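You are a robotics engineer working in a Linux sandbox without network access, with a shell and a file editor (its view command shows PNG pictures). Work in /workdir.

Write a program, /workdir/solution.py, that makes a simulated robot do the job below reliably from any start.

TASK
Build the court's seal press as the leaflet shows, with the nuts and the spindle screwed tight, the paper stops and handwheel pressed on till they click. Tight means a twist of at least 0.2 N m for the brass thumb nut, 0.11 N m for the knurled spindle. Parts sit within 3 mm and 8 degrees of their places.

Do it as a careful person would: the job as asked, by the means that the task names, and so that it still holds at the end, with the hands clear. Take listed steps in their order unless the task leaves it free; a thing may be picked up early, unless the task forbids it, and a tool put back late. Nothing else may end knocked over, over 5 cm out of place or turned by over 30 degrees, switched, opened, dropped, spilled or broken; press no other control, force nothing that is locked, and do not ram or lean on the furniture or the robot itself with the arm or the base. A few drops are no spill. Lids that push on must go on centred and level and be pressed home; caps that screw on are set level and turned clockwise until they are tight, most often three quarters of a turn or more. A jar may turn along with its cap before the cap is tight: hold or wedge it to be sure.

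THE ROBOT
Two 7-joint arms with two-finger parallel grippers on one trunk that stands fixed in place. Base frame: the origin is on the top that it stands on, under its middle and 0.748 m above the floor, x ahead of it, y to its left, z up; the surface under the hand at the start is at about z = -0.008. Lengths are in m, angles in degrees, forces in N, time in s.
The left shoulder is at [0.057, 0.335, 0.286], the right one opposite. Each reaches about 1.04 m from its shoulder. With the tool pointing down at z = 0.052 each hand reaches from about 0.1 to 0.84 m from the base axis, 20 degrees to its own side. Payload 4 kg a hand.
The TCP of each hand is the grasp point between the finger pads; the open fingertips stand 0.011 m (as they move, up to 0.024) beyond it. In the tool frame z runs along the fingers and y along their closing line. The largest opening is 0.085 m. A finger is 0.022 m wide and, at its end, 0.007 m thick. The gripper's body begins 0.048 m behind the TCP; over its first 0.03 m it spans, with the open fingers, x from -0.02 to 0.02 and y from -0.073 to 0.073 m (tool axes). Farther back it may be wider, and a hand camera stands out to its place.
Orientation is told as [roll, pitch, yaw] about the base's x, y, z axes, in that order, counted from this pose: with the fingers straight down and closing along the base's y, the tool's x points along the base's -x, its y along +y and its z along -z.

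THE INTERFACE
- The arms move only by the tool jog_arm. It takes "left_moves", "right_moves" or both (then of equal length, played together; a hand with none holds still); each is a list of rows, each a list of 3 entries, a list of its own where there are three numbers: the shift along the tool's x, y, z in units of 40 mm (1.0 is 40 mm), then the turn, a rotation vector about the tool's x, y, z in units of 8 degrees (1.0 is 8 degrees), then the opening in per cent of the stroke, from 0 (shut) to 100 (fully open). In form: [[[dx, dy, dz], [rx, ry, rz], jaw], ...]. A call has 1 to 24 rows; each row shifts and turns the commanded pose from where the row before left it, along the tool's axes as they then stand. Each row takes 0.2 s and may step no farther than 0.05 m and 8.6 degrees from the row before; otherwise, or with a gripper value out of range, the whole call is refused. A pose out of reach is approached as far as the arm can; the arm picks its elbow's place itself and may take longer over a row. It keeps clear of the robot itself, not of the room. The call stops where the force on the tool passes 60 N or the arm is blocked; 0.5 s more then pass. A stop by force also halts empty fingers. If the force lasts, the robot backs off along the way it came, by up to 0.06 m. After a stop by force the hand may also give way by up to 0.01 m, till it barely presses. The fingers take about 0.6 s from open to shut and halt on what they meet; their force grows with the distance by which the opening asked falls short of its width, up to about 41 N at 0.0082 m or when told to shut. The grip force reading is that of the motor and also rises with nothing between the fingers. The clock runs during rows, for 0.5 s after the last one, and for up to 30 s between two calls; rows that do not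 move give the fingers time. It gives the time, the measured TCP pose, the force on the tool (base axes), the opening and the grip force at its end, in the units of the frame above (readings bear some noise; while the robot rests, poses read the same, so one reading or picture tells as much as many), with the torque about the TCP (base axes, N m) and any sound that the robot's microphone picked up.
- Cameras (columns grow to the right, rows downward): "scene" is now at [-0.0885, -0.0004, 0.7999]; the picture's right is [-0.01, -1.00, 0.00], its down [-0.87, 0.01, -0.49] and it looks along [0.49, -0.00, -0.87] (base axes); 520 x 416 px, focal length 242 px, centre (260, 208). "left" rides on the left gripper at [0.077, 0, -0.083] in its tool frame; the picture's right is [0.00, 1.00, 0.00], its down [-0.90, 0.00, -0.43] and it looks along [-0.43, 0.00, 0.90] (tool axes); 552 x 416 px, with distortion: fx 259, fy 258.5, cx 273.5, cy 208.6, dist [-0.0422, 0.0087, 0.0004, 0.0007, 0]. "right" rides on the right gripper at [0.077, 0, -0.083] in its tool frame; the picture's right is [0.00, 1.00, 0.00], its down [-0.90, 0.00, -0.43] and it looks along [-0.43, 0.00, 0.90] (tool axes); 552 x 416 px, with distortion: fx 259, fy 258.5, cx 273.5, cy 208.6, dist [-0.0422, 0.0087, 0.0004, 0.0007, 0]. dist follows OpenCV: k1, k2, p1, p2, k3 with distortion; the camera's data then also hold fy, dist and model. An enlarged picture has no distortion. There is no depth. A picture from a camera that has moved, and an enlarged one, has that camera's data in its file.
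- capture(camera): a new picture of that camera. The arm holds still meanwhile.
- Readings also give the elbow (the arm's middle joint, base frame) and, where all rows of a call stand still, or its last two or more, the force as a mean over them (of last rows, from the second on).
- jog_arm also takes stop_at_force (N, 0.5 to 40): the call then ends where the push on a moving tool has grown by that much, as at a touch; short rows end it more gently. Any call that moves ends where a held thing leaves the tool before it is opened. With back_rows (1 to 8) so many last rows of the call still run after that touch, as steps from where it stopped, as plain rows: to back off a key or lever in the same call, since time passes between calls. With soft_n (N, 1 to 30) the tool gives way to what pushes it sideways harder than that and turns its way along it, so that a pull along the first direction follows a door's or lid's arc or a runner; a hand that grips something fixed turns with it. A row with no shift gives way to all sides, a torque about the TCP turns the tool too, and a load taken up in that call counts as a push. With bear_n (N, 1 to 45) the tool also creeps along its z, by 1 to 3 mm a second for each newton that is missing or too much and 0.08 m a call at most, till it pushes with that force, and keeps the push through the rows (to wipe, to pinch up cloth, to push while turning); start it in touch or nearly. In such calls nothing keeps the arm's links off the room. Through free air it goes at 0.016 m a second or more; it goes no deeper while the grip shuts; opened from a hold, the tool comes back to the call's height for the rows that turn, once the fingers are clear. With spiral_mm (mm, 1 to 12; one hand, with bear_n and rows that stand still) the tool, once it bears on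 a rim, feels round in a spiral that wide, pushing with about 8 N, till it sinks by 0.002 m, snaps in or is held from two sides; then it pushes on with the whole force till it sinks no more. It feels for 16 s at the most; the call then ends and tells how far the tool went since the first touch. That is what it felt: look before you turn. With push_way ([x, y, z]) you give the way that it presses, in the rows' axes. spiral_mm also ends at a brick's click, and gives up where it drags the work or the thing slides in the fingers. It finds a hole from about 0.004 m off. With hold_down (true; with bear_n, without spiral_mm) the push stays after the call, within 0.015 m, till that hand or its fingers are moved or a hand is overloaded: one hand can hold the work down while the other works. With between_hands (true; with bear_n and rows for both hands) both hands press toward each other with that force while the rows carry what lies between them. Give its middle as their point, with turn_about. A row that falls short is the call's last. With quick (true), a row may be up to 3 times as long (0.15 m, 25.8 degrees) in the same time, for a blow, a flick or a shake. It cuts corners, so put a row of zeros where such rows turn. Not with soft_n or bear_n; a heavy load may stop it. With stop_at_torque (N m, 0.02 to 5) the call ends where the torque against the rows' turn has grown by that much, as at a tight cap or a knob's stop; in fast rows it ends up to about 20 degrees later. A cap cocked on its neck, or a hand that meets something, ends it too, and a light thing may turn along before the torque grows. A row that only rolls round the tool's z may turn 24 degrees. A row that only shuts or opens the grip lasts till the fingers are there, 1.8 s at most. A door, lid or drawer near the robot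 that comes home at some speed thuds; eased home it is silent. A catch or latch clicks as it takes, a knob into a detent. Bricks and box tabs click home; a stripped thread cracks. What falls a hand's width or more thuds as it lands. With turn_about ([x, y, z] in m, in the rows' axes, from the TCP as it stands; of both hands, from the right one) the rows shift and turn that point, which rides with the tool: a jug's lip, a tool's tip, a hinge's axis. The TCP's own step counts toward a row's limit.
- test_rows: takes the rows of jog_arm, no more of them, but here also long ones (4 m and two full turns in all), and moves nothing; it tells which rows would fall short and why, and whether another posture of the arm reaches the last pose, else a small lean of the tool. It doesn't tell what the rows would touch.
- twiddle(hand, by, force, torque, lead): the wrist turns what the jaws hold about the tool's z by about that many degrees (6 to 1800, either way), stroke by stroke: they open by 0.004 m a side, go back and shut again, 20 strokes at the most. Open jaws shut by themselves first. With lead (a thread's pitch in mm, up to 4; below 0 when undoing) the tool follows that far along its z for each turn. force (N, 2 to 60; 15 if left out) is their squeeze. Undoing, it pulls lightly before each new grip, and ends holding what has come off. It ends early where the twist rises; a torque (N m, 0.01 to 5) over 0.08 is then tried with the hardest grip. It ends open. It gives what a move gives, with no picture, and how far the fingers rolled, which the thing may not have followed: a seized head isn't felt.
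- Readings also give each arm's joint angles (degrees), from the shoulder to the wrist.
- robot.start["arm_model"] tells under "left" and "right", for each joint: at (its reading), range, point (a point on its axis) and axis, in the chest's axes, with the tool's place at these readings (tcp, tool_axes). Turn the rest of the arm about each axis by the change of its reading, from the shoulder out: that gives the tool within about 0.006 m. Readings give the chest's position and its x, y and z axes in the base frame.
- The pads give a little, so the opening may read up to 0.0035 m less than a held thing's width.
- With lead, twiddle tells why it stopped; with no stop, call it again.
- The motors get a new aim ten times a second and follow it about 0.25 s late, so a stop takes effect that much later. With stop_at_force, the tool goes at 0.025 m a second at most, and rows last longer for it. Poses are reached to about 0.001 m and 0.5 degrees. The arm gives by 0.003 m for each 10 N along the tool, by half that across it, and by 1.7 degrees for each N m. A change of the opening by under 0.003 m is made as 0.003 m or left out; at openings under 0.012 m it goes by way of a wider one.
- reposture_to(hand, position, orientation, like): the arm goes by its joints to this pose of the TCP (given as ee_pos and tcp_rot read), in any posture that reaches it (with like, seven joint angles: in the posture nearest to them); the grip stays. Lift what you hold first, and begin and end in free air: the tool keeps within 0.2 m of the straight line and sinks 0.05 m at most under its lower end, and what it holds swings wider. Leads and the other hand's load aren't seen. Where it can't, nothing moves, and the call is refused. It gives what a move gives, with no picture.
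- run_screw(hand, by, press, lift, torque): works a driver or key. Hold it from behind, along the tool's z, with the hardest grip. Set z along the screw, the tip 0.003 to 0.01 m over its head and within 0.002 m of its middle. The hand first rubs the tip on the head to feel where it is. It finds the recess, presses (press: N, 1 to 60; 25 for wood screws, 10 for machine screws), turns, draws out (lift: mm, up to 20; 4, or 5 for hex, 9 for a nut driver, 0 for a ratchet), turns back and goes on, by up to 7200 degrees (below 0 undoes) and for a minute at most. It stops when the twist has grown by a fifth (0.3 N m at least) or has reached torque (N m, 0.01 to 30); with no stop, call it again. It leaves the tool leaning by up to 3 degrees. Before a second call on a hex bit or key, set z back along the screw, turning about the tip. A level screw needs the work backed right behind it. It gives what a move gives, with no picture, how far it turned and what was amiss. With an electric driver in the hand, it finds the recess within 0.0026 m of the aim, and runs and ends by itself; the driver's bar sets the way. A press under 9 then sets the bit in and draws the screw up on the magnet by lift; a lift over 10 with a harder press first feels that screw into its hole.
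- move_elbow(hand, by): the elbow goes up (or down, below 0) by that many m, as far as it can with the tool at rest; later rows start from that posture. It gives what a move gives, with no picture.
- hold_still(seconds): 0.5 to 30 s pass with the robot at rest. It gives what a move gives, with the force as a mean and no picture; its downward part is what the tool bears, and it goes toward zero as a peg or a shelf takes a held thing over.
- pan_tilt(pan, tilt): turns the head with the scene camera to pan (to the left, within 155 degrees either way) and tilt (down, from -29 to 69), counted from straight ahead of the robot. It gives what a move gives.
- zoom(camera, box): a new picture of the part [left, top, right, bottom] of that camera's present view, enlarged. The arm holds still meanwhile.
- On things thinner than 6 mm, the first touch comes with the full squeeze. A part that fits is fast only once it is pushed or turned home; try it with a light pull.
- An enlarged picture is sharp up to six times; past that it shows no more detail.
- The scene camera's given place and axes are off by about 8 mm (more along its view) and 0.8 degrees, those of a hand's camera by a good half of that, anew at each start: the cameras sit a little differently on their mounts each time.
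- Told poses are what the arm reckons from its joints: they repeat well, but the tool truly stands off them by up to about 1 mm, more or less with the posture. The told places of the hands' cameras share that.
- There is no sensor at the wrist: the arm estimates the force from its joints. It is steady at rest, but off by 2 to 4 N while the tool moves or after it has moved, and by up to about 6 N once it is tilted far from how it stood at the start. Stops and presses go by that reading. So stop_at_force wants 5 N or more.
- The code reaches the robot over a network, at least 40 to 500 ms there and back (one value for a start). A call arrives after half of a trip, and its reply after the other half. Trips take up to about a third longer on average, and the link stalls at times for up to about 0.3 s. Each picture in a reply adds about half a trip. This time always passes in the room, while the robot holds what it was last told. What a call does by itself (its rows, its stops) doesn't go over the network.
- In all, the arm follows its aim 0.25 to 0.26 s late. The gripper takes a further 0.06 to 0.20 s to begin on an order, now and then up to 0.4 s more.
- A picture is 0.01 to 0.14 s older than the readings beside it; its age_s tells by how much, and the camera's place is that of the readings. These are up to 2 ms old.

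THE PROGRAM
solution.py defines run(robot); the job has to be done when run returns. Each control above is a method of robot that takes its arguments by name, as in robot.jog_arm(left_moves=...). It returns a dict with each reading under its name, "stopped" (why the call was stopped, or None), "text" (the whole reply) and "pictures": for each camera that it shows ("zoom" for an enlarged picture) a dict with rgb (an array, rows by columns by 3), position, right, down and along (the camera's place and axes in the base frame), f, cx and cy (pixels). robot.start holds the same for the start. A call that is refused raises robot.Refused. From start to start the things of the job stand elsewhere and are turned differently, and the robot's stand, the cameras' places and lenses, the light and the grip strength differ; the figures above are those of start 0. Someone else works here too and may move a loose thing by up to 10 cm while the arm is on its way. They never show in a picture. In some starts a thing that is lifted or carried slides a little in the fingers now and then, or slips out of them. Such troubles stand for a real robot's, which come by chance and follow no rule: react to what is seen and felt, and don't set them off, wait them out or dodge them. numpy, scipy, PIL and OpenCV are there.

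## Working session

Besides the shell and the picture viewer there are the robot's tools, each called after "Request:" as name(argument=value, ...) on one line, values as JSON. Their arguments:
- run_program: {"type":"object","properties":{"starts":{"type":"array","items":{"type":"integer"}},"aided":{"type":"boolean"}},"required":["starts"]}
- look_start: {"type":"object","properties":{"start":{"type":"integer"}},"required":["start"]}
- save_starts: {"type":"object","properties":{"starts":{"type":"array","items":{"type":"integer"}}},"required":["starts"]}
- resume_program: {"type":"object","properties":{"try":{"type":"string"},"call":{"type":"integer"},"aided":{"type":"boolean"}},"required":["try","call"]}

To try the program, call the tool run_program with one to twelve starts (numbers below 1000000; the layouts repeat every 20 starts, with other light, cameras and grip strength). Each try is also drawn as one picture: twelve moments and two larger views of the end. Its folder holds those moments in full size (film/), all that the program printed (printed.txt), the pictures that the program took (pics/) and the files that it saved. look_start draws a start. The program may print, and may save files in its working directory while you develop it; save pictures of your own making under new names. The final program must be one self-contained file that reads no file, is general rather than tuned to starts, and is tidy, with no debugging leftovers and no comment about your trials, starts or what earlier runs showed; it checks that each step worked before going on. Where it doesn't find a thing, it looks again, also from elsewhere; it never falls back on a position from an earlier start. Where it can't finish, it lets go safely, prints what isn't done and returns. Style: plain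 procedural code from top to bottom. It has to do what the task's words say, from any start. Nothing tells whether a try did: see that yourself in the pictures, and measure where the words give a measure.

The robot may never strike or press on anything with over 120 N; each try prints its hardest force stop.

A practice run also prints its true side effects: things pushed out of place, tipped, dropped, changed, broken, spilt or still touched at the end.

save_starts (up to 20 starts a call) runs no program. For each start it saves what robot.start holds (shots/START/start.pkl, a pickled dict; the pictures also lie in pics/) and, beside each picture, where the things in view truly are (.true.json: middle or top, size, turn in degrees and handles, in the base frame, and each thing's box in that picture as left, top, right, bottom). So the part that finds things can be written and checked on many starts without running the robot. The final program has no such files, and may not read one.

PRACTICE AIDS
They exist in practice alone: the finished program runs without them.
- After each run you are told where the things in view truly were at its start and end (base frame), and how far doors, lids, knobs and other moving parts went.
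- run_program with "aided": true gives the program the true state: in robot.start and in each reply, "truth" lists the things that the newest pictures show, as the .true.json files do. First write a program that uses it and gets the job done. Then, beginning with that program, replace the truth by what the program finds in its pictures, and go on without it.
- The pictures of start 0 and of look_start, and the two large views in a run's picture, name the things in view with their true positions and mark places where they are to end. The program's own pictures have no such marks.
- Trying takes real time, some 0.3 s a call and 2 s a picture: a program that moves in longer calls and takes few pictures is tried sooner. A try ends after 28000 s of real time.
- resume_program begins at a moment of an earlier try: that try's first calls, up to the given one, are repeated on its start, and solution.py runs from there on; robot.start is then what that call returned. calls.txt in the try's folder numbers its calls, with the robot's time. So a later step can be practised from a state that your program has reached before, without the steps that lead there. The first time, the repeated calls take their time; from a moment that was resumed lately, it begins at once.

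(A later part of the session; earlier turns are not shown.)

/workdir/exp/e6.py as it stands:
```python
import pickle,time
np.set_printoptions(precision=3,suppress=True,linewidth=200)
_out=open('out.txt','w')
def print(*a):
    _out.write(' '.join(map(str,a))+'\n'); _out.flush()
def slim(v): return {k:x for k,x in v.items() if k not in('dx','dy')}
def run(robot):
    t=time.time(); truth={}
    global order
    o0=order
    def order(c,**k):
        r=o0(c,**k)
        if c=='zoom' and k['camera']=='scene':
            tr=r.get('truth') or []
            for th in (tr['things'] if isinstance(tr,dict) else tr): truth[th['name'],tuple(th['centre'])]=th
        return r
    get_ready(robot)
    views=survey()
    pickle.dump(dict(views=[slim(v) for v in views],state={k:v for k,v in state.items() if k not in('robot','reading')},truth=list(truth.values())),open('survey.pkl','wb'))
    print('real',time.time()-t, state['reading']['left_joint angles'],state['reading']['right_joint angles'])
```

```bash
cd /workdir; cat runs/009*/out.txt | tr -s ' '
```

```text
left pads 0.58 [-2.34 -4.12 -1.5 0.21 -0.12 0.43]
left press 0.81 [ 2.42 2.71 0.25 -0.22 0.06 -0.15]
left pads 0.6 [-0.03 -0. -0.09 0.19 -0.11 0.42]
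left press 0.78 [ 0.27 0.24 -0.17 -0.15 0.04 0.01]
left press 0.85 [ 0.08 0.09 0.11 -0.29 0.07 0.02]
left press 0.8 [-0.03 -0.23 -0.13 -0.16 -0.1 -0.03]
left press 0.84 [ 0.02 -0.17 -0.02 -0.1 -0.14 0.03]
left press 0.85 [ 0.12 0.2 0.01 -0.02 -0.07 -0.05]
left press 0.82 [-0.03 -0.26 -0.08 -0.11 0.05 0.02]
left mount [ 2.51 3.42 1.57 -0.02 -0.05 -0.43] press [293.49 31.81 2.52] -91.85 worst 4.1 [157. 158. 129.]
right pads 0.57 [-1. -4.76 4.15 0.06 -0.47 -0.05]
right press 0.78 [ 0.7 -0.12 -0.54 -0.17 -0.15 -0.08]
right pads 0.5 [1.17 0.08 2.79 0. 0.17 0. ]
right press 0.78 [ 1.25 0.37 2.68 -0.06 -0.23 0.05]
right press 0.84 [ 0.81 0.04 -1.37 -0.08 -0.21 0. ]
right press 0.81 [-2.74 -2.01 1.34 -0.31 -0.03 -0.01]
right press 0.85 [-1.8 1.07 -0.07 -0.19 0.16 0.02]
right press 0.84 [-0.18 2.14 0.1 0. 0.16 0. ]
right press 0.8 [ 1.8 0.43 -0.34 0.14 -0.02 0.01]
right mount [ 0.44 4.71 -4.82 0.02 0.3 -0.02] press [293.4 32.08 2.03] -91.85 worst 24.0 [160. 162. 134.]
survey 0.67 [ 3.98 3.04 -2.28 0.26 -0.66 0.29]
real 55.302353382110596 [67.2, -31.9, 76.0, 106.6, 31.1, 82.9, 47.2] [70.7, -36.3, 74.1, 106.5, 34.7, 86.0, 41.9]
left pads 0.53 [-1.51 5.46 1.21 -0.45 -0.89 0.02]
left press 0.72 [-12.06 9.14 15.05 0.91 -0.28 0.02]
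left pads 0.57 [ 0.6 0.07 -1.04 -0.54 -0.89 -0.11]
left press 0.68 [ 1.05 -1.23 -1.05 0.53 -0.75 -0.03]
left press 0.75 [-0.67 -0.14 -0.94 0.48 -0.73 -0.22]
left press 0.72 [-3.03 1.96 1.2 0.79 0.54 0.22]
left press 0.75 [-1.55 -2.3 0.05 0.05 0.92 -0. ]
left press 0.76 [ 1.11 -2.83 -0.03 -0.7 0.41 0.02]
left press 0.74 [ 2.55 -0.39 -0.29 -0.76 -0.41 -0.04]
left mount [ 0.08 -4.56 -2.34 0.47 0.83 0.05] press [251.89 -8.56 2.36] -90.09 worst 9.9 [185. 192. 166.]
right pads 0.54 [-0.74 0.66 -2.71 -0.11 -0.39 -0.07]
right press 0.74 [-0.05 -0.43 -0.71 0.06 0.26 -0.05]
right pads 0.56 [ 0.96 -0.03 -1.46 -0.02 -0.56 0.01]
right press 0.72 [ 1.25 -0.11 -1.34 -0.04 0.2 -0.01]
right press 0.81 [-1. 0.17 -0.21 -0.05 0.23 0.06]
right press 0.75 [-0.25 -0.97 0.12 0.2 0.12 -0.03]
right press 0.8 [-0.83 0.49 -0.06 0.18 -0.16 -0.01]
right press 0.79 [ 0.09 1.03 0.2 -0.05 -0.2 0.02]
right press 0.76 [ 0.6 0.4 -0.17 -0.16 0.01 -0. ]
right mount [ 1.02 -0.71 2.8 -0.03 -0.09 0.01] press [251.9 -8.96 1.74] -90.13 worst 7.6 [187. 184. 154.]
survey 0.69 [-12.72 6.43 13.34 0.1 -0.18 -0.08]
real 51.77048444747925 [72.2, -39.3, 71.7, 106.7, 36.9, 88.3, 38.2] [71.0, -37.9, 72.2, 106.9, 36.0, 87.1, 39.7]
```

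```bash
cd /workdir && wc src/*.py exp/e6.py dev.py && cat src/a_geometry.py src/b_shapes.py
```

```text
   97   273  2258 src/a_geometry.py
   62   459  3101 src/b_shapes.py
  162  1174  9060 src/c_edges.py
  108   754  6018 src/d_search.py
  127   608  4979 src/e_motion.py
  152   962  7989 src/f_cameras.py
   20    68   895 exp/e6.py
   64   216  4161 dev.py
  792  4514 38461 total
"""Builds the seal press that the leaflet shows. Lengths are in mm, angles in degrees."""

import cv2
import numpy as np
from scipy.optimize import least_squares
from scipy.spatial.transform import Rotation

HANDS = ("left", "right")
SIDE = {"left": 1, "right": -1}
OTHER = {"left": "right", "right": "left"}
X, Y, Z = np.eye(3)

state = {}


class Failed(Exception):
    """A step did not work out."""


# ---------------------------------------------------------------- poses

def frame(position=(0, 0, 0), axes=np.eye(3)):
    pose = np.eye(4)
    pose[:3, :3] = axes
    pose[:3, 3] = position
    return pose


def shift(x=0, y=0, z=0):
    return frame((x, y, z))


def spin(vector):
    """Rotation matrix of a rotation vector in degrees."""
    return Rotation.from_rotvec(vector, degrees=True).as_matrix()


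def turn(axis, angle):
    return frame(axes=spin(axis * angle))


def turn_vector(axes):
    return Rotation.from_matrix(axes).as_rotvec(degrees=True)


def inverse(pose):
    return frame(-pose[:3, :3].T @ pose[:3, 3], pose[:3, :3].T)


def carry(pose, points):
    return np.asarray(points) @ pose[:3, :3].T + pose[:3, 3]


def nudged(pose, change):
    """The pose shifted, and turned about its own origin, along the outer axes."""
    return frame(pose[:3, 3] + change[:3], spin(change[3:]) @ pose[:3, :3])


def difference(pose, other):
    """The change that nudges other onto pose."""
    return np.r_[pose[:3, 3] - other[:3, 3], turn_vector(pose[:3, :3] @ other[:3, :3].T)]


def length(vectors):
    return np.linalg.norm(vectors, axis=-1)


def unit(vectors):
    return vectors / np.maximum(length(vectors), 1e-9)[..., None]


def wrapped(angle):
    return (angle + 180) % 360 - 180


def heading(vector):
    return np.degrees(np.arctan2(vector[1], vector[0]))


def angle_between(a, b):
    return np.degrees(np.arccos(np.clip(a @ b, -1, 1)))


def lean(pose):
    return angle_between(pose[:3, 2], Z)


def leaning(azimuth, tilt):
    """Axes whose z leans by tilt towards azimuth."""
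    return spin(Z * azimuth) @ spin(Y * tilt)


def downward(azimuth, tilt=0):
    """Tool axes with the fingers down and the camera towards azimuth; tilt lifts the camera."""
    return spin(Z * azimuth) @ spin(X * 180) @ spin(Y * tilt)


# ---------------------------------------------------------------- shapes

def rod(radius, low, high, bevels=(0, 0), at=(0, 0), bores=(), paint=None):
    """An upright cylinder. A bore is (x, y, radius) and shows on both end faces."""
    return {"round": True, "half": np.array([radius, radius, (high - low) / 2]), "bevels": bevels,
            "middle": np.array([*at, (low + high) / 2]), "bores": bores, "paint": paint}


def block(size_x, size_y, low, high, at=(0, 0), bores=(), paint=None):
    return {"round": False, "half": np.array([size_x, size_y, high - low]) / 2,
            "middle": np.array([*at, (low + high) / 2]), "bores": bores, "paint": paint}


def tube(radius, inner, low, high, bevel=0.6, at=(0, 0), paint=None):
    return rod(radius, low, high, (bevel, bevel), at, [(0, 0, inner)], paint)


ROD_X, ROD_TOP, PLATE_TOP = 52, 106.4, 16
HOLE_X, HOLE_Y = 26, 33
BOARD_THICK, REST_TOP = 10, 8

# Each part stands along its z as it does in the press; the origin is the middle of its main body.
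SHAPES = {
    "paper stop": [rod(6.5, -9, 9, (0, 1.2), paint="white"), rod(3, -19, -9, (0.9, 0))],
    "counter die": [rod(19, -6, 6, (1, 1), paint="red")],
    "seal die": [rod(19, -5, 5, (0.6, 0.6), paint="brass"), rod(6, 5, 40, (0, 2.2))],
    "black pillar": [tube(9.5, 5, -18, 18, paint="black")],
    "guide bar": [block(132, 24, -4, 4, bores=[(-ROD_X, 0, 4.8), (0, 0, 6.8), (ROD_X, 0, 4.8)], paint="steel")],
    "brass pillar": [tube(9.5, 5, -12, 12, paint="brass")],
    "bridge": [block(136, 30, -7, 7, bores=[(-ROD_X, 0, 4.7), (ROD_X, 0, 4.7)], paint="green"),
               tube(12, 7, 7, 8, 0, paint="brass")],
    "thumb nut": [tube(12.75, 4.8, -7, 7, paint="brass")],
    "spindle": [rod(12.75, -7, 7, (0.6, 0.6), paint="steel"), rod(5.5, -31, -7, (1, 0), paint="steel"),
                rod(5, 7, 17, (0, 1))],
    "handwheel": [rod(26.4, -6, 6, (1.2, 1.2), paint="black"), rod(12, 6, 9.6, (0, 3.6), paint="brass")],
}

# The press and its board, from the middle of the base's underside: x to the right, y to the leaflet.
PLATE = [block(149.35, 89.75, 0, PLATE_TOP, bores=[(s * HOLE_X, HOLE_Y, 3.23) for s in (-1, 1)], paint="green"),
         tube(23.66, 19.9, PLATE_TOP, 20.4, 0), block(167, 106.9, 0, 6.6)]
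RODS = [rod(3.9, PLATE_TOP, ROD_TOP, (0, 0.9), (s * ROD_X, 0)) for s in (-1, 1)]
BOARD = [block(660, 270, -BOARD_THICK, 0, (0, 15))]
MAT = [block(648, 258, 0, 0.2, (0, 15))]

STROKE = 85.2
PAD_WIDE, PAD_THICK, PAD_LONG = 21.8, 6.5, 37.5


def tip_reach(opening):
    """How far the fingertips stand beyond the TCP; they swing on links."""
    return np.sqrt(57.15 ** 2 - (opening / 2 - 5.5) ** 2) - 32.65


def pads(opening):
    """Both finger pads as the hand's camera sees them: a shape and its pose in the tool's frame."""
    shape = []
    for low in (opening / 2, -opening / 2 - PAD_THICK):
        shape.append(block(PAD_WIDE, PAD_LONG - 5, low, low + PAD_THICK, (0, (PAD_LONG + 5) / 2)))
        shape += [rod(5, low, low + PAD_THICK, at=(s * (PAD_WIDE / 2 - 5), 5)) for s in (-1, 1)]
    return shape, frame(Z * tip_reach(opening), spin(X * -90))
```

```bash
cd /workdir && cat src/c_edges.py src/d_search.py
```

```text
# ---------------------------------------------------------------- edges of a shape in a picture

def circle(middle, radius, spacing):
    """Points, outward directions and tangents round a level circle."""
    angles = np.linspace(0, 2 * np.pi, max(12, int(2 * np.pi * radius / spacing)), endpoint=False)
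    outward = np.c_[np.cos(angles), np.sin(angles), 0 * angles]
    return middle + radius * outward, outward, np.c_[-outward[:, 1], outward[:, 0], 0 * angles]


def line(start, end, spacing):
    """Points and tangents along a straight edge."""
    count = max(1, int(length(end - start) / spacing))
    shares = (np.arange(count)[:, None] + 0.5) / count
    return start + shares * (end - start), np.tile(unit(end - start), (count, 1))


def solid_edges(solid, eye, spacing):
    """Yields points, tangents and weights of the edges that face the eye; outlines weigh most."""
    middle, half = solid["middle"], solid["half"]

    def weights(points, normal, other_normal):
        facing = [np.sum((eye - points) * n, axis=1) > 0 for n in (normal, other_normal)]
        return (facing[0] ^ facing[1]) + 0.5 * (facing[0] & facing[1])

    if solid["round"]:
        ends = []
        for way, bevel in zip((-Z, Z), solid["bevels"]):
            ends.append(middle + way * (half[2] - bevel))
            points, outward, tangents = circle(ends[-1], half[0], spacing)
            yield points, tangents, weights(points, outward, outward + way if bevel else way)
            if bevel:
                points, outward, tangents = circle(middle + way * half[2], half[0] - bevel, spacing)
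                yield points, tangents, weights(points, outward + way, way)
        towards = (eye - middle) * (1, 1, 0)
        if length(towards) > half[0] and length(ends[1] - ends[0]) > spacing / 2:
            near = half[0] / length(towards)
            for across in (np.cross(Z, unit(towards)), np.cross(unit(towards), Z)):
                flank = half[0] * (near * unit(towards) + np.sqrt(1 - near ** 2) * across)
                points, tangents = line(ends[0] + flank, ends[1] + flank, spacing)
                yield points, tangents, np.ones(len(points))
    else:
        for along, first, second in ((X, Y, Z), (Y, Z, X), (Z, X, Y)):
            for a, b in ((first, second), (first, -second), (-first, second), (-first, -second)):
                points, tangents = line(middle + (a + b - along) * half, middle + (a + b + along) * half, 2 * spacing)
                yield points, tangents, weights(points, a, b)
    for way in (-Z, Z):
        if (eye - middle) @ way > half[2]:
            for x, y, radius in solid["bores"]:
                points, _, tangents = circle(middle + (x, y, 0) + way * half[2], radius, spacing)
                yield points, tangents, np.full(len(points), 0.6 if solid["round"] else 1.0)


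def hidden(points, eye, shape, margin=-0.05):
    """Which points the shape hides from the eye, all in the shape's own frame."""
    rays = eye - points
    rays[np.abs(rays) < 1e-9] = 1e-9
    result = np.zeros(len(points), bool)
    for solid in shape:
        local, half = points - solid["middle"], solid["half"] + margin
        low, high = -half, half
        if solid["round"]:
            low, high = low + Z * solid["bevels"][0], high - Z * solid["bevels"][1]
        first, second = (low - local) / rays, (high - local) / rays
        enter, leave = np.minimum(first, second), np.maximum(first, second)
        if solid["round"]:
            squared = np.sum(rays[:, :2] ** 2, axis=1)
            nearest = -np.sum(rays[:, :2] * local[:, :2], axis=1) / squared
            chord = nearest ** 2 - (np.sum(local[:, :2] ** 2, axis=1) - half[0] ** 2) / squared
            chord = np.sign(chord) * np.sqrt(np.abs(chord))
            enter[:, :2], leave[:, :2] = (nearest - chord)[:, None], (nearest + chord)[:, None]
        result |= np.maximum(enter.max(axis=1), 0) < np.minimum(leave.min(axis=1), 1)
    return result


def project(view, points):
    local = carry(inverse(view["pose"]), points)
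    return view["centre"] + view["f"] * local[..., :2] / np.maximum(local[..., 2:], 1)


def outline(shape, pose, view, spacing, blockers=()):
    """The visible edge points of a shape: places, pixels, normals in the picture and weights."""
    eye = carry(inverse(pose), view["pose"][:3, 3])
    edges = [edge for solid in shape for edge in solid_edges(solid, eye, spacing)]
    points, tangents, weights = (np.concatenate(column) for column in zip(*edges))
    keep = weights > 0
    keep[keep] = ~hidden(points[keep], eye, shape)
    points, tangents, weights = carry(pose, points[keep]), tangents[keep] @ pose[:3, :3].T, weights[keep]
    keep = np.ones(len(points), bool)
    for other, other_pose in blockers:
        back = inverse(other_pose)
        keep &= ~hidden(carry(back, points), carry(back, view["pose"][:3, 3]), other)
    pixels = project(view, points[keep])
    along = unit(project(view, points[keep] + 0.1 * tangents[keep]) - pixels)
    return points[keep], pixels, along[:, ::-1] * (1, -1), weights[keep]


def make_view(picture, camera_pose, blockers=()):
    """A picture made ready for measuring: its camera, and gradients that favour colour over shade."""
    level = np.log(cv2.GaussianBlur(picture["rgb"].astype(np.float32), (0, 0), 0.8) + 30)
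    red, green, blue = cv2.split(level)
    channels = cv2.merge([(red + green + blue) / 3, 2 * (red - green), red + green - 2 * blue])
    return {"pose": camera_pose, "f": picture["f"], "centre": np.array([picture["cx"], picture["cy"]]) - 0.5,
            "rgb": picture["rgb"], "blockers": list(blockers), "size": np.array(picture["rgb"].shape[1::-1]),
            "dx": cv2.Sobel(channels, -1, 1, 0, scale=1 / 8), "dy": cv2.Sobel(channels, -1, 0, 1, scale=1 / 8)}


def inside(view, pixels):
    return np.all((pixels > 2) & (pixels < view["size"] - 3), axis=-1)


def edge_profiles(view, pixels, normals, reach):
    """How much the picture looks like a sharp edge across each normal, in steps of half a pixel."""
    offsets = np.arange(-2 * reach - 6, 2 * reach + 7) / 2
    spots = (pixels[:, None] + normals[:, None] * offsets[:, None]).astype(np.float32)
    dx, dy = (cv2.remap(view[key], spots, None, cv2.INTER_LINEAR) for key in ("dx", "dy"))
    nx, ny = normals.T[:, :, None, None].astype(np.float32)
    strength = np.maximum(length(dx * nx + dy * ny) - length(dy * nx - dx * ny), 0)
    crest = np.maximum(strength[:, 6:-6] - 0.5 * np.minimum(strength[:, :-12], strength[:, 12:]) - 0.004, 0)
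    peak = cv2.dilate(crest, np.ones((1, 9))) + 1e-6
    return offsets[6:-6], (crest / peak) ** 4 * peak / (peak + 0.025)


def fit(shape, pose, views, slack, reach=2.0, prior=None):
    """Draws a shape onto the edges within reach. Slack tells how far each of its six freedoms may stray.

    Gives the pose, the share of the edges that the pictures bear out, and the pose's covariance.
    """
    prior = pose if prior is None else prior
    stiffness = np.diag(1 / np.maximum(np.array(slack, float), 1e-3) ** 2)
    spacing = max(0.8, max(solid["half"].max() for solid in shape) / 60)
    finest = min(length(view["pose"][:3, 3] - pose[:3, 3]) / view["f"] for view in views)
    for blur in (*np.geomspace(max(reach, finest), finest, 5), finest):
        sides = []
        for view in views:
            points, pixels, normals, weights = outline(shape, pose, view, spacing, view["blockers"])
            keep = inside(view, pixels)
            if keep.sum() < 8:
                continue
            points, pixels, normals, weights = points[keep], pixels[keep], normals[keep], weights[keep]
            local = carry(inverse(view["pose"]), points)
            grain = local[:, 2:] / view["f"]
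            ways = np.c_[normals, -np.sum(normals * local[:, :2], axis=1) / local[:, 2]] @ view["pose"][:3, :3].T
            slopes = np.c_[ways, np.radians(np.cross(points - pose[:3, 3], ways))]
            offsets, profiles = edge_profiles(view, pixels, normals, int(3 * blur / grain.mean()) + 3)
            sides.append((slopes, weights, offsets * grain, profiles, np.maximum(blur, grain)))
        if not sides:
            return pose, 0.0, np.linalg.inv(stiffness)
        strayed, change = difference(pose, prior), np.zeros(6)
        for _ in range(4):
            normal, pull, borne, total = stiffness.copy(), -stiffness @ strayed, 0, 0
            for slopes, weights, offsets, profiles, width in sides:
                votes = profiles * np.exp(-0.5 * ((offsets - (slopes @ change)[:, None]) / width) ** 2)
                found = np.sum(votes ** 2 * offsets, axis=1) / (np.sum(votes ** 2, axis=1) + 1e-12)
                trust = weights * votes.max(axis=1)
                normal += slopes.T * (trust / (3 * width[:, 0]) ** 2) @ slopes
                pull += slopes.T @ (trust * found / (3 * width[:, 0]) ** 2)
                borne, total = borne + trust.sum(), total + weights.sum()
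            change = np.linalg.solve(normal, pull)
        pose = nudged(pose, change)
    return pose, borne / total, np.linalg.inv(normal)


# ---------------------------------------------------------------- searching a picture for a shape

def paint_match(rgb, mat_colour, paint):
    """How well each pixel suits a paint, 0 to 1, judged against the mat's colour in that camera."""
    level = np.log((rgb.astype(np.float32) + 6) / (mat_colour + 6)).astype(np.float32)
    light, red, yellow = level.mean(axis=-1), level[..., 0] - level[..., 1], level[..., 1] - level[..., 2]

    def ramp(values, none, full):
        return np.clip((values - none) / (full - none), 0, 1)

    if paint == "red":
        return ramp(red, 0.7, 1.1)
    if paint == "green":
        return ramp(red, -0.1, -0.35)
    if paint == "brass":
        return ramp(yellow - red, 0.05, 0.45) * ramp(red, 0.05, 0.2)
    if paint == "black":
        return ramp(light, -0.1, -0.7) * ramp(red, 0.55, 0.35) * ramp(red, -0.3, -0.1) * ramp(yellow, 0.45, 0.2)
    neutral = ramp(red - yellow, 0.02, 0.12) * ramp(red, 0.4, 0.25) * ramp(yellow, 0.08, -0.03)
    return neutral * ramp(light, -0.6, 0.05) if paint == "white" else neutral


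def paint_masks(shape, pose, view):
    """The pixels that each paint of a shape covers, as masks, and the corner where the masks begin."""
    hulls = []
    for solid in shape:
        if solid["round"]:
            rim = circle(np.zeros(3), solid["half"][0], 4)[0]
            corners = np.r_[rim + Z * solid["half"], rim - Z * solid["half"]]
        else:
            corners = np.array([(x, y, z) for x in (-1, 1) for y in (-1, 1) for z in (-1, 1)]) * solid["half"]
        hulls.append(cv2.convexHull(project(view, carry(pose, solid["middle"] + corners)).round().astype(np.int32)))
    every = np.concatenate(hulls)[:, 0]
    corner = np.maximum(every.min(axis=0) - 4, -view["size"])
    size = np.clip(every.max(axis=0) + 5 - corner, 1, 3 * view["size"])
    masks = {}
    for solid, hull in zip(shape, hulls):
        if solid["paint"]:
            for mask in masks.values():
                cv2.fillConvexPoly(mask, (hull - corner).astype(np.int32), 0)
            mask = masks.setdefault(solid["paint"], np.zeros(size[::-1], np.float32))
            cv2.fillConvexPoly(mask, (hull - corner).astype(np.int32), 1)
    return masks, corner, size


def paint_share(shape, pose, view):
    """The share of a shape's pixels that have its paint."""
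    masks, corner, _ = paint_masks(shape, pose, view)
    matches = [np.zeros(1)]
    for paint, mask in masks.items():
        pixels = np.argwhere(mask > 0)[::3, ::-1] + corner
        pixels = pixels[inside(view, pixels)]
        matches.append(paint_match(view["rgb"][pixels[:, 1], pixels[:, 0]], view["mat"], paint))
    return float(np.concatenate(matches).mean())


def plan_view(view, middle, half, grain):
    """A square of the picture, redrawn as if its camera looked straight down, with the edges' directions."""
    eye = view["pose"][:3, 3]
    f, size = (eye[2] - middle[2]) / grain, int(2 * half / grain)
    pose = frame(eye, spin(X * 180))
    centre = size / 2 - (middle - eye)[:2] * (1, -1) / grain
    lens, flat_lens = (np.array([[g, 0, c[0]], [0, g, c[1]], [0, 0, 1]]) for g, c in ((view["f"], view["centre"]), (f, centre)))
    warp = lens @ view["pose"][:3, :3].T @ pose[:3, :3] @ np.linalg.inv(flat_lens)
    smooth = cv2.GaussianBlur(view["rgb"], (0, 0), max(0.1, 0.35 * grain * view["f"] / length(middle - eye)))
    flags = cv2.INTER_LINEAR | cv2.WARP_INVERSE_MAP
    rgb = cv2.warpPerspective(smooth, warp, (size, size), flags=flags, borderMode=cv2.BORDER_REPLICATE)
    seen = cv2.warpPerspective(np.ones(smooth.shape[:2], np.float32), warp, (size, size), flags=flags)
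    flat = make_view({"rgb": rgb, "f": f, "cx": centre[0] + 0.5, "cy": centre[1] + 0.5}, pose)
    doubled = np.dstack([np.sum(flat["dx"] ** 2 - flat["dy"] ** 2, axis=2), np.sum(2 * flat["dx"] * flat["dy"], axis=2)])
    strength = np.sqrt(length(doubled))
    crest = np.maximum(strength - 0.7 * cv2.GaussianBlur(strength, (0, 0), 2.5) - 0.003, 0)
    flat["directions"] = cv2.GaussianBlur(unit(doubled) * (seen * crest / (crest + 0.02))[..., None], (0, 0), 0.8)
    flat["seen"] = seen
    return flat


def rough_matches(shape, attitudes, view, middle, half, grain):
    """The best few places in a square for each attitude, as (score, pose)."""
    extent = max(length(np.abs(solid["middle"]) + solid["half"]) for solid in shape)
    flat = plan_view(view, middle, half + 1.5 * extent + 6 * grain, grain)
    paints = {solid["paint"] for solid in shape if solid["paint"] and "mat" in view}
    painted = {paint: paint_match(flat["rgb"], view["mat"], paint) * flat["seen"] for paint in paints}
    steps, matches = int(half / grain), []
    for attitude in attitudes:
        pose = shift(*middle[:2]) @ attitude
        _, pixels, normals, weights = outline(shape, pose, flat, 1.5 * grain)
        masks, corner, size = paint_masks(shape, pose, flat)
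        low, high = corner - steps, corner + size + steps
        if low.min() < 0 or np.any(high > flat["size"]):
            continue
        window = np.s_[low[1]:high[1], low[0]:high[0]]
        pattern = np.zeros((size[1], size[0], 2), np.float32)
        spots = (pixels - corner).round().astype(int)
        doubled = np.c_[normals[:, 0] ** 2 - normals[:, 1] ** 2, 2 * normals[:, 0] * normals[:, 1]]
        np.add.at(pattern, (spots[:, 1], spots[:, 0]), doubled * (weights / weights.sum())[:, None])
        scores = cv2.matchTemplate(flat["directions"][window], pattern, cv2.TM_CCORR)
        if painted:
            share = sum(cv2.matchTemplate(painted[paint][window], masks[paint], cv2.TM_CCORR) for paint in painted)
            scores *= 0.25 + 0.75 * share / sum(mask.sum() for mask in masks.values())
        scale = (view["pose"][2, 3] - pose[2, 3]) / flat["f"]
        for _ in range(2):
            _, score, _, spot = cv2.minMaxLoc(scores)
            matches.append((score, shift((spot[0] - steps) * scale, (steps - spot[1]) * scale) @ pose))
            cv2.circle(scores, spot, int(10 / grain), 0, -1)
    return matches
```

```bash
cd /workdir && cat src/e_motion.py src/f_cameras.py exp/e6.py dev.py
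```

```text
# ---------------------------------------------------------------- moving

UPPER_ARM, FOREARM, WRIST_TO_TCP = 421, 314, 309.5
TOOL_ZERO = np.diag([-1.0, 1.0, -1.0])


def order(control, **arguments):
    """Calls a control of the robot and keeps its readings."""
    reply = getattr(state["robot"], control)(**arguments)
    state["reading"].update(reply)
    return reply


def measured(hand):
    axes = Rotation.from_euler("xyz", state["reading"][hand + "_tcp_rot"], degrees=True).as_matrix()
    return frame(1000 * np.array(state["reading"][hand + "_ee_pos"]), axes @ TOOL_ZERO)


def opening(hand):
    return 1000 * state["reading"][hand + "_opening"]


def force(hand):
    return np.array(state["reading"][hand + "_contact_force"])


def shoulder(hand):
    return np.array([60, 335 * SIDE[hand], 286])


def posture(hand, pose):
    """For an arm with its elbow up: the shoulder's distance to the wrist, the wrist's bend and its roll."""
    span = pose[:3, 3] - WRIST_TO_TCP * pose[:3, 2] - shoulder(hand)
    reach, along = length(span), unit(span)
    near = np.clip((UPPER_ARM ** 2 + reach ** 2 - FOREARM ** 2) / (2 * reach), -UPPER_ARM, UPPER_ARM)
    elbow = near * along + np.sqrt(UPPER_ARM ** 2 - near ** 2) * unit(Z - along[2] * along)
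    forearm = pose[:3, :3].T @ unit(span - elbow)
    return reach, angle_between(forearm, Z), heading(forearm)


def reachable(hand, pose):
    reach, bend, roll = posture(hand, pose)
    return 256 < reach < 712 and 9 < bend < 108 and abs(roll) < 162


def way_between(hand, start, end):
    """Poses along a straight way, turning the way round that the wrist's roll allows."""
    swing = np.cross(start[:3, 2], end[:3, 2])
    swing = unit(swing) * angle_between(start[:3, 2], end[:3, 2])
    twist = turn_vector((spin(swing) @ start[:3, :3]).T @ end[:3, :3])[2]
    if abs(twist) > 15 or length(end[:3, 3] - start[:3, 3]) > 100:
        roll = posture(hand, start)[2] - posture(hand, end)[2]
        twist = roll + wrapped(twist - roll)
    count = int(np.hypot(length(swing), twist) / 60) + 1
    return [frame(start[:3, 3] + share * (end[:3, 3] - start[:3, 3]),
                  spin(share * swing) @ start[:3, :3] @ spin(Z * share * twist))
            for share in np.arange(1, count + 1) / count]


def rows_through(hand, poses, step):
    """Rows of at most step mm from the present aim through the poses."""
    rows, here = [], state[hand]["aim"]
    for pose in poses:
        change = difference(pose, here)
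        count = max(1, int(np.ceil(max(length(change[:3]) / step, length(change[3:]) / 8.4))))
        for _ in range(count):
            local = here[:3, :3].T @ change.reshape(2, 3).T / count
            rows.append([(local[:, 0] / 40).tolist(), (local[:, 1] / 8).tolist(), state[hand]["jaw"]])
            here = nudged(here, change / count)
    return rows


def resting_rows(hand, count):
    return [[[0, 0, 0], [0, 0, 0], state[hand]["jaw"]]] * count


def forget_aim(hand):
    state[hand].update(aim=measured(hand), samples=1)


def trim_aim(hand):
    """The arm scatters round its aim, so the reckoned aim is drawn only gently towards each reading."""
    arm = state[hand]
    error = difference(measured(hand), arm["aim"])
    arm["samples"] = min(arm["samples"] + 1, 4)
    arm["aim"] = nudged(arm["aim"], error / arm["samples"])


def go(hand, *poses, step=45, free=True, **options):
    """Moves through the poses and gives the last reply. In free air, a move that falls short fails."""
    way = [state[hand]["aim"]]
    for pose in poses:
        way += way_between(hand, way[-1], pose)
    rows = rows_through(hand, way[1:], step) + resting_rows(hand, 2 * free)
    for first in range(0, len(rows), 24):
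        reply = order("jog_arm", **{hand + "_moves": rows[first:first + 24]}, **options)
        if reply["stopped"]:
            break
    state[hand]["aim"] = way[-1]
    error = difference(measured(hand), way[-1])
    if reply["stopped"] or (free and (length(error[:3]) > 3 or length(error[3:]) > 2)):
        forget_aim(hand)
        if free and (reply["stopped"] or length(error[:3]) > 8 or length(error[3:]) > 4):
            raise Failed(f"the {hand} hand fell short: {reply['stopped'] or 'out of reach'}")
    elif free:
        trim_aim(hand)
    return reply


def set_jaws(hand, width):
    state[hand]["jaw"] = float(np.clip(100 * width / STROKE, 0, 100))
    order("jog_arm", **{hand + "_moves": resting_rows(hand, 1)})


def parking(hand):
    return frame((300, 540 * SIDE[hand], 300), downward(-45 * SIDE[hand]))


def unwind(hand):
    """Brings the arm by its joints into its usual posture, elbow up, at its parking place."""
    pose = parking(hand)
    order("reposture_to", hand=hand, position=(pose[:3, 3] / 1000).tolist(), like=[-41, 4, 0, 105, 0, 71, 86],
          orientation=Rotation.from_matrix(pose[:3, :3] @ TOOL_ZERO).as_euler("xyz", degrees=True).tolist())
    order("jog_arm", **{hand + "_moves": resting_rows(hand, 1)})
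    forget_aim(hand)


# ---------------------------------------------------------------- cameras

def told_pose(picture):
    axes = Rotation.from_matrix(np.array([picture["right"], picture["down"], picture["along"]]).T).as_matrix()
    return frame(1000 * np.array(picture["position"]), axes)


def enlarged(camera, camera_pose, point, radius):
    """An enlarged picture that shows at least radius round a point, where the camera's field allows."""
    whole = state["robot"].start["pictures"][camera]
    size = np.array(whole["rgb"].shape[1::-1])
    local = carry(inverse(camera_pose), point)
    half = size / 2 * np.clip(2 * whole["f"] * radius / local[2] / size[1], 1 / 6, 0.99)
    middle = np.clip((whole["cx"], whole["cy"]) + whole["f"] * local[:2] / local[2], half, size - half)
    return order("zoom", camera=camera, box=np.r_[middle - half, middle + half].tolist())["pictures"]["zoom"]


def hand_view(hand, point, radius):
    """A hand camera's view of a point; it also holds the tool's pose at that moment."""
    arm = state[hand]
    picture = enlarged(hand, measured(hand) @ arm["mount"], point, radius)
    tool = told_pose(picture) @ inverse(arm["told mount"])
    fingers = [block(23, 15, -40, tip_reach(opening(hand)) - 6, (0, s * (opening(hand) / 2 + 7.2))) for s in (-1, 1)]
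    shape, pose = pads(opening(hand))
    view = make_view(picture, tool @ arm["mount"], [(fingers, tool), (shape, tool @ pose)])
    view["tool"] = tool
    if "mat" in arm:
        view["mat"] = arm["mat"]
    return view


def scene_view(point, radius):
    head = state["scene"]
    view = make_view(enlarged("scene", head["pose"], point, radius), head["pose"])
    if "mat" in head:
        view["mat"] = head["mat"]
    return view


def mat_colour(views, press):
    """The colour of the well lit mat round the press."""
    spots = [(x, y, 0) for x in range(-110, 111, 5) for y in range(-90, 91, 5) if abs(x) > 92 or abs(y) > 62]
    colours = []
    for view in views:
        pixels = project(view, carry(press, spots)).astype(int)
        pixels = pixels[inside(view, pixels)]
        colours.append(view["rgb"][pixels[:, 1], pixels[:, 0]])
    colours = np.concatenate(colours).astype(float)
    return np.median(colours[colours[:, 1] >= np.percentile(colours[:, 1], 30)], axis=0)


def best_fit(shape, attitudes, view, middle, half, grain, slack):
    """The best fitting pose of a large, plain shape, with its support and covariance."""
    matches = sorted(rough_matches(shape, attitudes, view, middle, half, grain), key=lambda match: -match[0])
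    return max((fit(shape, pose, [view], slack, 2 * grain) for _, pose in matches[:4]), key=lambda result: result[1])


def find_board():
    """Finds the board with the head's camera; its error is taken out once the hands have seen the press."""
    state["scene"] = {"pose": told_pose(order("capture", camera="scene")["pictures"]["scene"])}
    middle = np.array([320.0, 0, 0])
    view = scene_view(middle, 420)
    attitudes = [turn(Z, yaw) for yaw in range(-115, -64)]
    pose, support, _ = best_fit(BOARD + MAT + PLATE, attitudes, view, middle, 180, 3, [30, 30, 15, 1, 1, 3])
    if support < 0.3:
        raise Failed("the board is not in sight")
    state["scene"].update(mat=mat_colour([view], pose), press=pose)
    state["press"] = frame(pose[:3, 3], spin(Z * heading(pose[:3, 0])))


def calibrate(hand):
    """Works out where the hand's camera sits and where the press stands, from views of it and of the fingers."""
    arm, press = state[hand], state["press"]
    towards_robot = heading(-press[:3, 1])
    sights, views = [], []
    for azimuth, tilt, height, width in ((30, 0, 190, 50), (0, 0, 145, 22), (0, 25, 155, 85), (90, 0, 150, 85),
                                         (150, 0, 150, 85), (210, 0, 150, 85), (270, 0, 150, 85)):
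        axes = downward(towards_robot + azimuth * SIDE[hand], tilt)
        pose = frame(press[:3, 3] - height * axes[:, 2], axes)
        if not reachable(hand, pose):
            continue
        arm["jaw"] = 100 * width / STROKE
        go(hand, pose)
        if width < 85:
            view = hand_view(hand, carry(pose, Z * 8), 34)
            view["blockers"] = []
            shape, place = pads(opening(hand))
            starts = [shift(x, y) for x in (-4, 0, 4) for y in (-6, -3, 0, 3, 6)] if not sights else [shift()]
            seen, support, spread = max((fit(shape, view["tool"] @ start @ place, [view], [6, 6, 6, 1, 1, 1], 3)
                                         for start in starts), key=lambda result: result[1])
            print(hand, "pads", round(support, 2), difference(inverse(view["tool"]) @ seen, place).round(2))  #DBG
            if support > 0.3:
                sights.append((view, seen, spread + np.diag([0.1] * 3 + [0.2] * 3) ** 2, place))
                arm["mount"] = shift(*difference(place, inverse(view["tool"]) @ seen)[:3]) @ arm["mount"]
        view = hand_view(hand, carry(press, Z * 35), 85 if views else 120)
        attitudes = [shift(z=press[2, 3] + rise) @ turn(Z, heading(press[:3, 0]) + yaw)
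                     for rise in ((0,) if views else (-24, -12, 0, 12, 24)) for yaw in (-2, 0, 2)]
        seen, support, spread = best_fit(PLATE, attitudes, view, press[:3, 3], 20 if views else 60, 1.2, [20] * 3 + [1, 1, 3])
        seen, support, spread = fit(PLATE + RODS, seen, [view], [5] * 3 + [2] * 3, 1.5)
        print(hand, "press", round(support, 2), difference(seen, press).round(2))  #DBG
        if support > 0.4:
            sights.append((view, seen, spread + np.diag([0.25] * 3 + [0.06] * 3) ** 2, None))
            views.append(view)
            press = frame(seen[:3, 3], spin(Z * heading(seen[:3, 0])))
    if len(views) < 3:
        raise Failed(f"the {hand} camera does not make out the press")

    def misfits(change):
        mount, errors = nudged(arm["mount"], change[:6]), [change[9:11] / 0.05]
        for view, seen, spread, place in sights:
            expected = nudged(press, change[6:]) if place is None else view["tool"] @ place
            error = difference(view["tool"] @ mount @ inverse(view["pose"]) @ seen, expected)
            errors.append(np.linalg.solve(np.linalg.cholesky(spread), error))
        return np.concatenate(errors)

    change = least_squares(misfits, np.zeros(12), loss="soft_l1").x
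    arm["mount"], state["press"] = nudged(arm["mount"], change[:6]), nudged(press, change[6:] * (1, 1, 1, 0, 0, 1))
    arm["level"], arm["mat"] = state["press"][2, 3], mat_colour(views, state["press"])
    print(hand, "mount", difference(arm["mount"], arm["told mount"]).round(2), "press", state["press"][:3, 3].round(2), round(heading(state["press"][:3, 0]), 2), "worst", np.abs(misfits(change)).max().round(1), arm["mat"])  #DBG


def survey():
    """Pictures of the whole board and its surroundings from the head's camera, set right by the board itself."""
    head = state["scene"]
    seen = head.pop("press", state["press"])
    views = [scene_view(carry(seen, (x, y, 0)), 130) for x in (-280, 0, 280) for y in (-85, 115)]
    seen, support, _ = fit(BOARD + MAT + PLATE + RODS, seen, views, [10, 10, 10, 1, 1, 1], 2)
    correction = state["press"] @ inverse(seen)
    print("survey", round(support, 2), difference(state["press"], seen).round(2))  #DBG
    head["pose"] = correction @ head["pose"]
    for view in views:
        view["pose"] = head["pose"]
    return views


def get_ready(robot):
    state.clear()
    state.update(robot=robot, reading=dict(robot.start))
    for hand in HANDS:
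        mount = inverse(measured(hand)) @ told_pose(robot.start["pictures"][hand])
        state[hand] = {"mount": mount, "told mount": mount, "jaw": 100.0}
        forget_aim(hand)
    for hand in HANDS:
        here = measured(hand)
        go(hand, frame((min(here[0, 3], 380), here[1, 3], max(here[2, 3], 350)), here[:3, :3]), free=False)
        unwind(hand)
    find_board()
    for hand in HANDS:
        calibrate(hand)
        go(hand, shift(z=60) @ state[hand]["aim"], parking(hand))


import pickle,time
np.set_printoptions(precision=3,suppress=True,linewidth=200)
_out=open('out.txt','w')
def print(*a):
    _out.write(' '.join(map(str,a))+'\n'); _out.flush()
def slim(v): return {k:x for k,x in v.items() if k not in('dx','dy')}
def run(robot):
    t=time.time(); truth={}
    global order
    o0=order
    def order(c,**k):
        r=o0(c,**k)
        if c=='zoom' and k['camera']=='scene':
            tr=r.get('truth') or []
            for th in (tr['things'] if isinstance(tr,dict) else tr): truth[th['name'],tuple(th['centre'])]=th
        return r
    get_ready(robot)
    views=survey()
    pickle.dump(dict(views=[slim(v) for v in views],state={k:v for k,v in state.items() if k not in('robot','reading')},truth=list(truth.values())),open('survey.pkl','wb'))
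    print('real',time.time()-t, state['reading']['left_joint angles'],state['reading']['right_joint angles'])
import json,glob,numpy as np,cv2,pickle,os
from PIL import Image
from scipy.spatial.transform import Rotation as Rot
np.set_printoptions(precision=4,suppress=True,linewidth=200)
def load(f):
    p=json.load(open(f[:-4]+'.json'))
    for k in ('position','right','down','along'): p[k]=np.array(p[k])
    p['rgb']=np.array(Image.open(f).convert('RGB')); p['file']=f
    return p
def zooms(d): return [load(f) for f in sorted(glob.glob(d+'/pics/*zoom.png'),key=lambda f:int(os.path.basename(f).split('_')[0]))]
def sheet(ims,out,cols=3,scale=1.0):
    ims=[cv2.resize(i,None,fx=scale,fy=scale,interpolation=cv2.INTER_AREA if scale<1 else cv2.INTER_CUBIC) for i in ims]
    h=max(i.shape[0] for i in ims);w=max(i.shape[1] for i in ims)
    M=np.zeros((h*((len(ims)+cols-1)//cols),w*cols,3),np.uint8)
    for k,i in enumerate(ims): M[k//cols*h:k//cols*h+i.shape[0],k%cols*w:k%cols*w+i.shape[1]]=i
    Image.fromarray(M).save(out)
def source(g,upto='z'):
    for f in sorted(glob.glob('/workdir/src/*.py')):
        if os.path.basename(f)[0]<=upto: exec(compile(open(f).read(),f,'exec'),g)
def told(p):
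    T=np.eye(4); T[:3,:3]=Rot.from_matrix(np.array([p['right'],p['down'],p['along']]).T).as_matrix(); T[:3,3]=np.array(p['position'])*1000; return T
def draw(g,view,items,scale=1,text=None,crop=None):
    im=cv2.resize(view['rgb'],None,fx=scale,fy=scale,interpolation=cv2.INTER_CUBIC)
    for k,(shape,pose) in enumerate(items):
        _,px,_,w=g['outline'](shape,pose,view,max(0.8,2.5*np.linalg.norm(view['pose'][:3,3]-pose[:3,3])/view['f']/scale),view['blockers'])
        for p,ww in zip((px+.5)*scale-.5,w):
            if abs(p).max()<1e4: cv2.circle(im,(int(round(p[0]*16)),int(round(p[1]*16))),10,[(255,0,255),(0,80,255),(0,255,255)][k%3],-1,cv2.LINE_AA,4)
    if text: cv2.putText(im,text,(4,16),0,0.5,(0,0,0),3); cv2.putText(im,text,(4,16),0,0.5,(255,255,0),1)
    return im
def tune(g,make,dims,free,cases,rounds=4,reach=0.6,verbose=True):
    """cases: list of dict(pose, views, slack). Joint linearised solve of dims and poses by finite differences."""
    for r in range(rounds):
        N=np.eye(len(free))*2.0; b=np.zeros(len(free)); sc=[]
        for c in cases:
            mk=(lambda d:make(d,c)) if make.__code__.co_argcount==2 else make
            sh=mk(dims)
            c['pose'],s,_=g['fit'](sh,c['pose'],c['views'],c['slack'],1.0 if r else c.get('reach',1.5),c.get('prior')); sc.append(s); T=c['pose']
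            A=[];y=[];W=[]
            for v in c['views']:
                P,px,n,w=g['outline'](sh,T,v,0.8,v['blockers']); k=g['inside'](v,px); P,px,n,w=P[k],px[k],n[k],w[k]
                loc=g['carry'](g['inverse'](v['pose']),P); gr=loc[:,2:]/v['f']
                ways=np.c_[n,-np.sum(n*loc[:,:2],1)/loc[:,2]]@v['pose'][:3,:3].T
                J=np.c_[ways,np.radians(np.cross(P-T[:3,3],ways))]
                wd=np.maximum(reach*0.6**r,gr)
                off,pr=g['edge_profiles'](v,px,n,int(3*reach/gr.mean())+3); off=off*gr
                vo=pr*np.exp(-.5*(off/wd)**2); f=(vo**2*off).sum(1)/((vo**2).sum(1)+1e-12)
                from scipy.spatial import cKDTree
                D=[]
                for nm in free:
                    dd=[]
                    for e in (0.05,-0.05):
                        d=dict(dims); d[nm]+=e
                        eye=g['carry'](g['inverse'](T),v['pose'][:3,3])
                        Q=g['carry'](T,np.concatenate([q[0] for so in mk(d) for q in g['solid_edges'](so,eye,0.05)]))
                        dd.append(np.sum((Q[cKDTree(Q).query(P)[1]]-P)*ways,1))
                    D.append((dd[0]-dd[1])/0.1)
                A.append(np.c_[np.array(D).T,J]); y.append(f); W.append(w*vo.max(1)/(3*wd[:,0])**2)
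            A=np.vstack(A);y=np.concatenate(y);W=np.concatenate(W); m=len(free)
            H=A.T*W@A; h=A.T@(W*y); H[m:,m:]+=np.diag(1/np.maximum(np.array(c['slack'],float),1e-3)**2)
            K=H[:m,m:]@np.linalg.inv(H[m:,m:]); N+=H[:m,:m]-K@H[m:,:m]; b+=h[:m]-K@h[m:]
        d=np.linalg.solve(N,b)
        for nm,e in zip(free,d): dims[nm]+=e
        if verbose and r>=rounds-2: print(round(np.mean(sc),3),{k:round(float(dims[k]),2) for k in free})
    return dims
```

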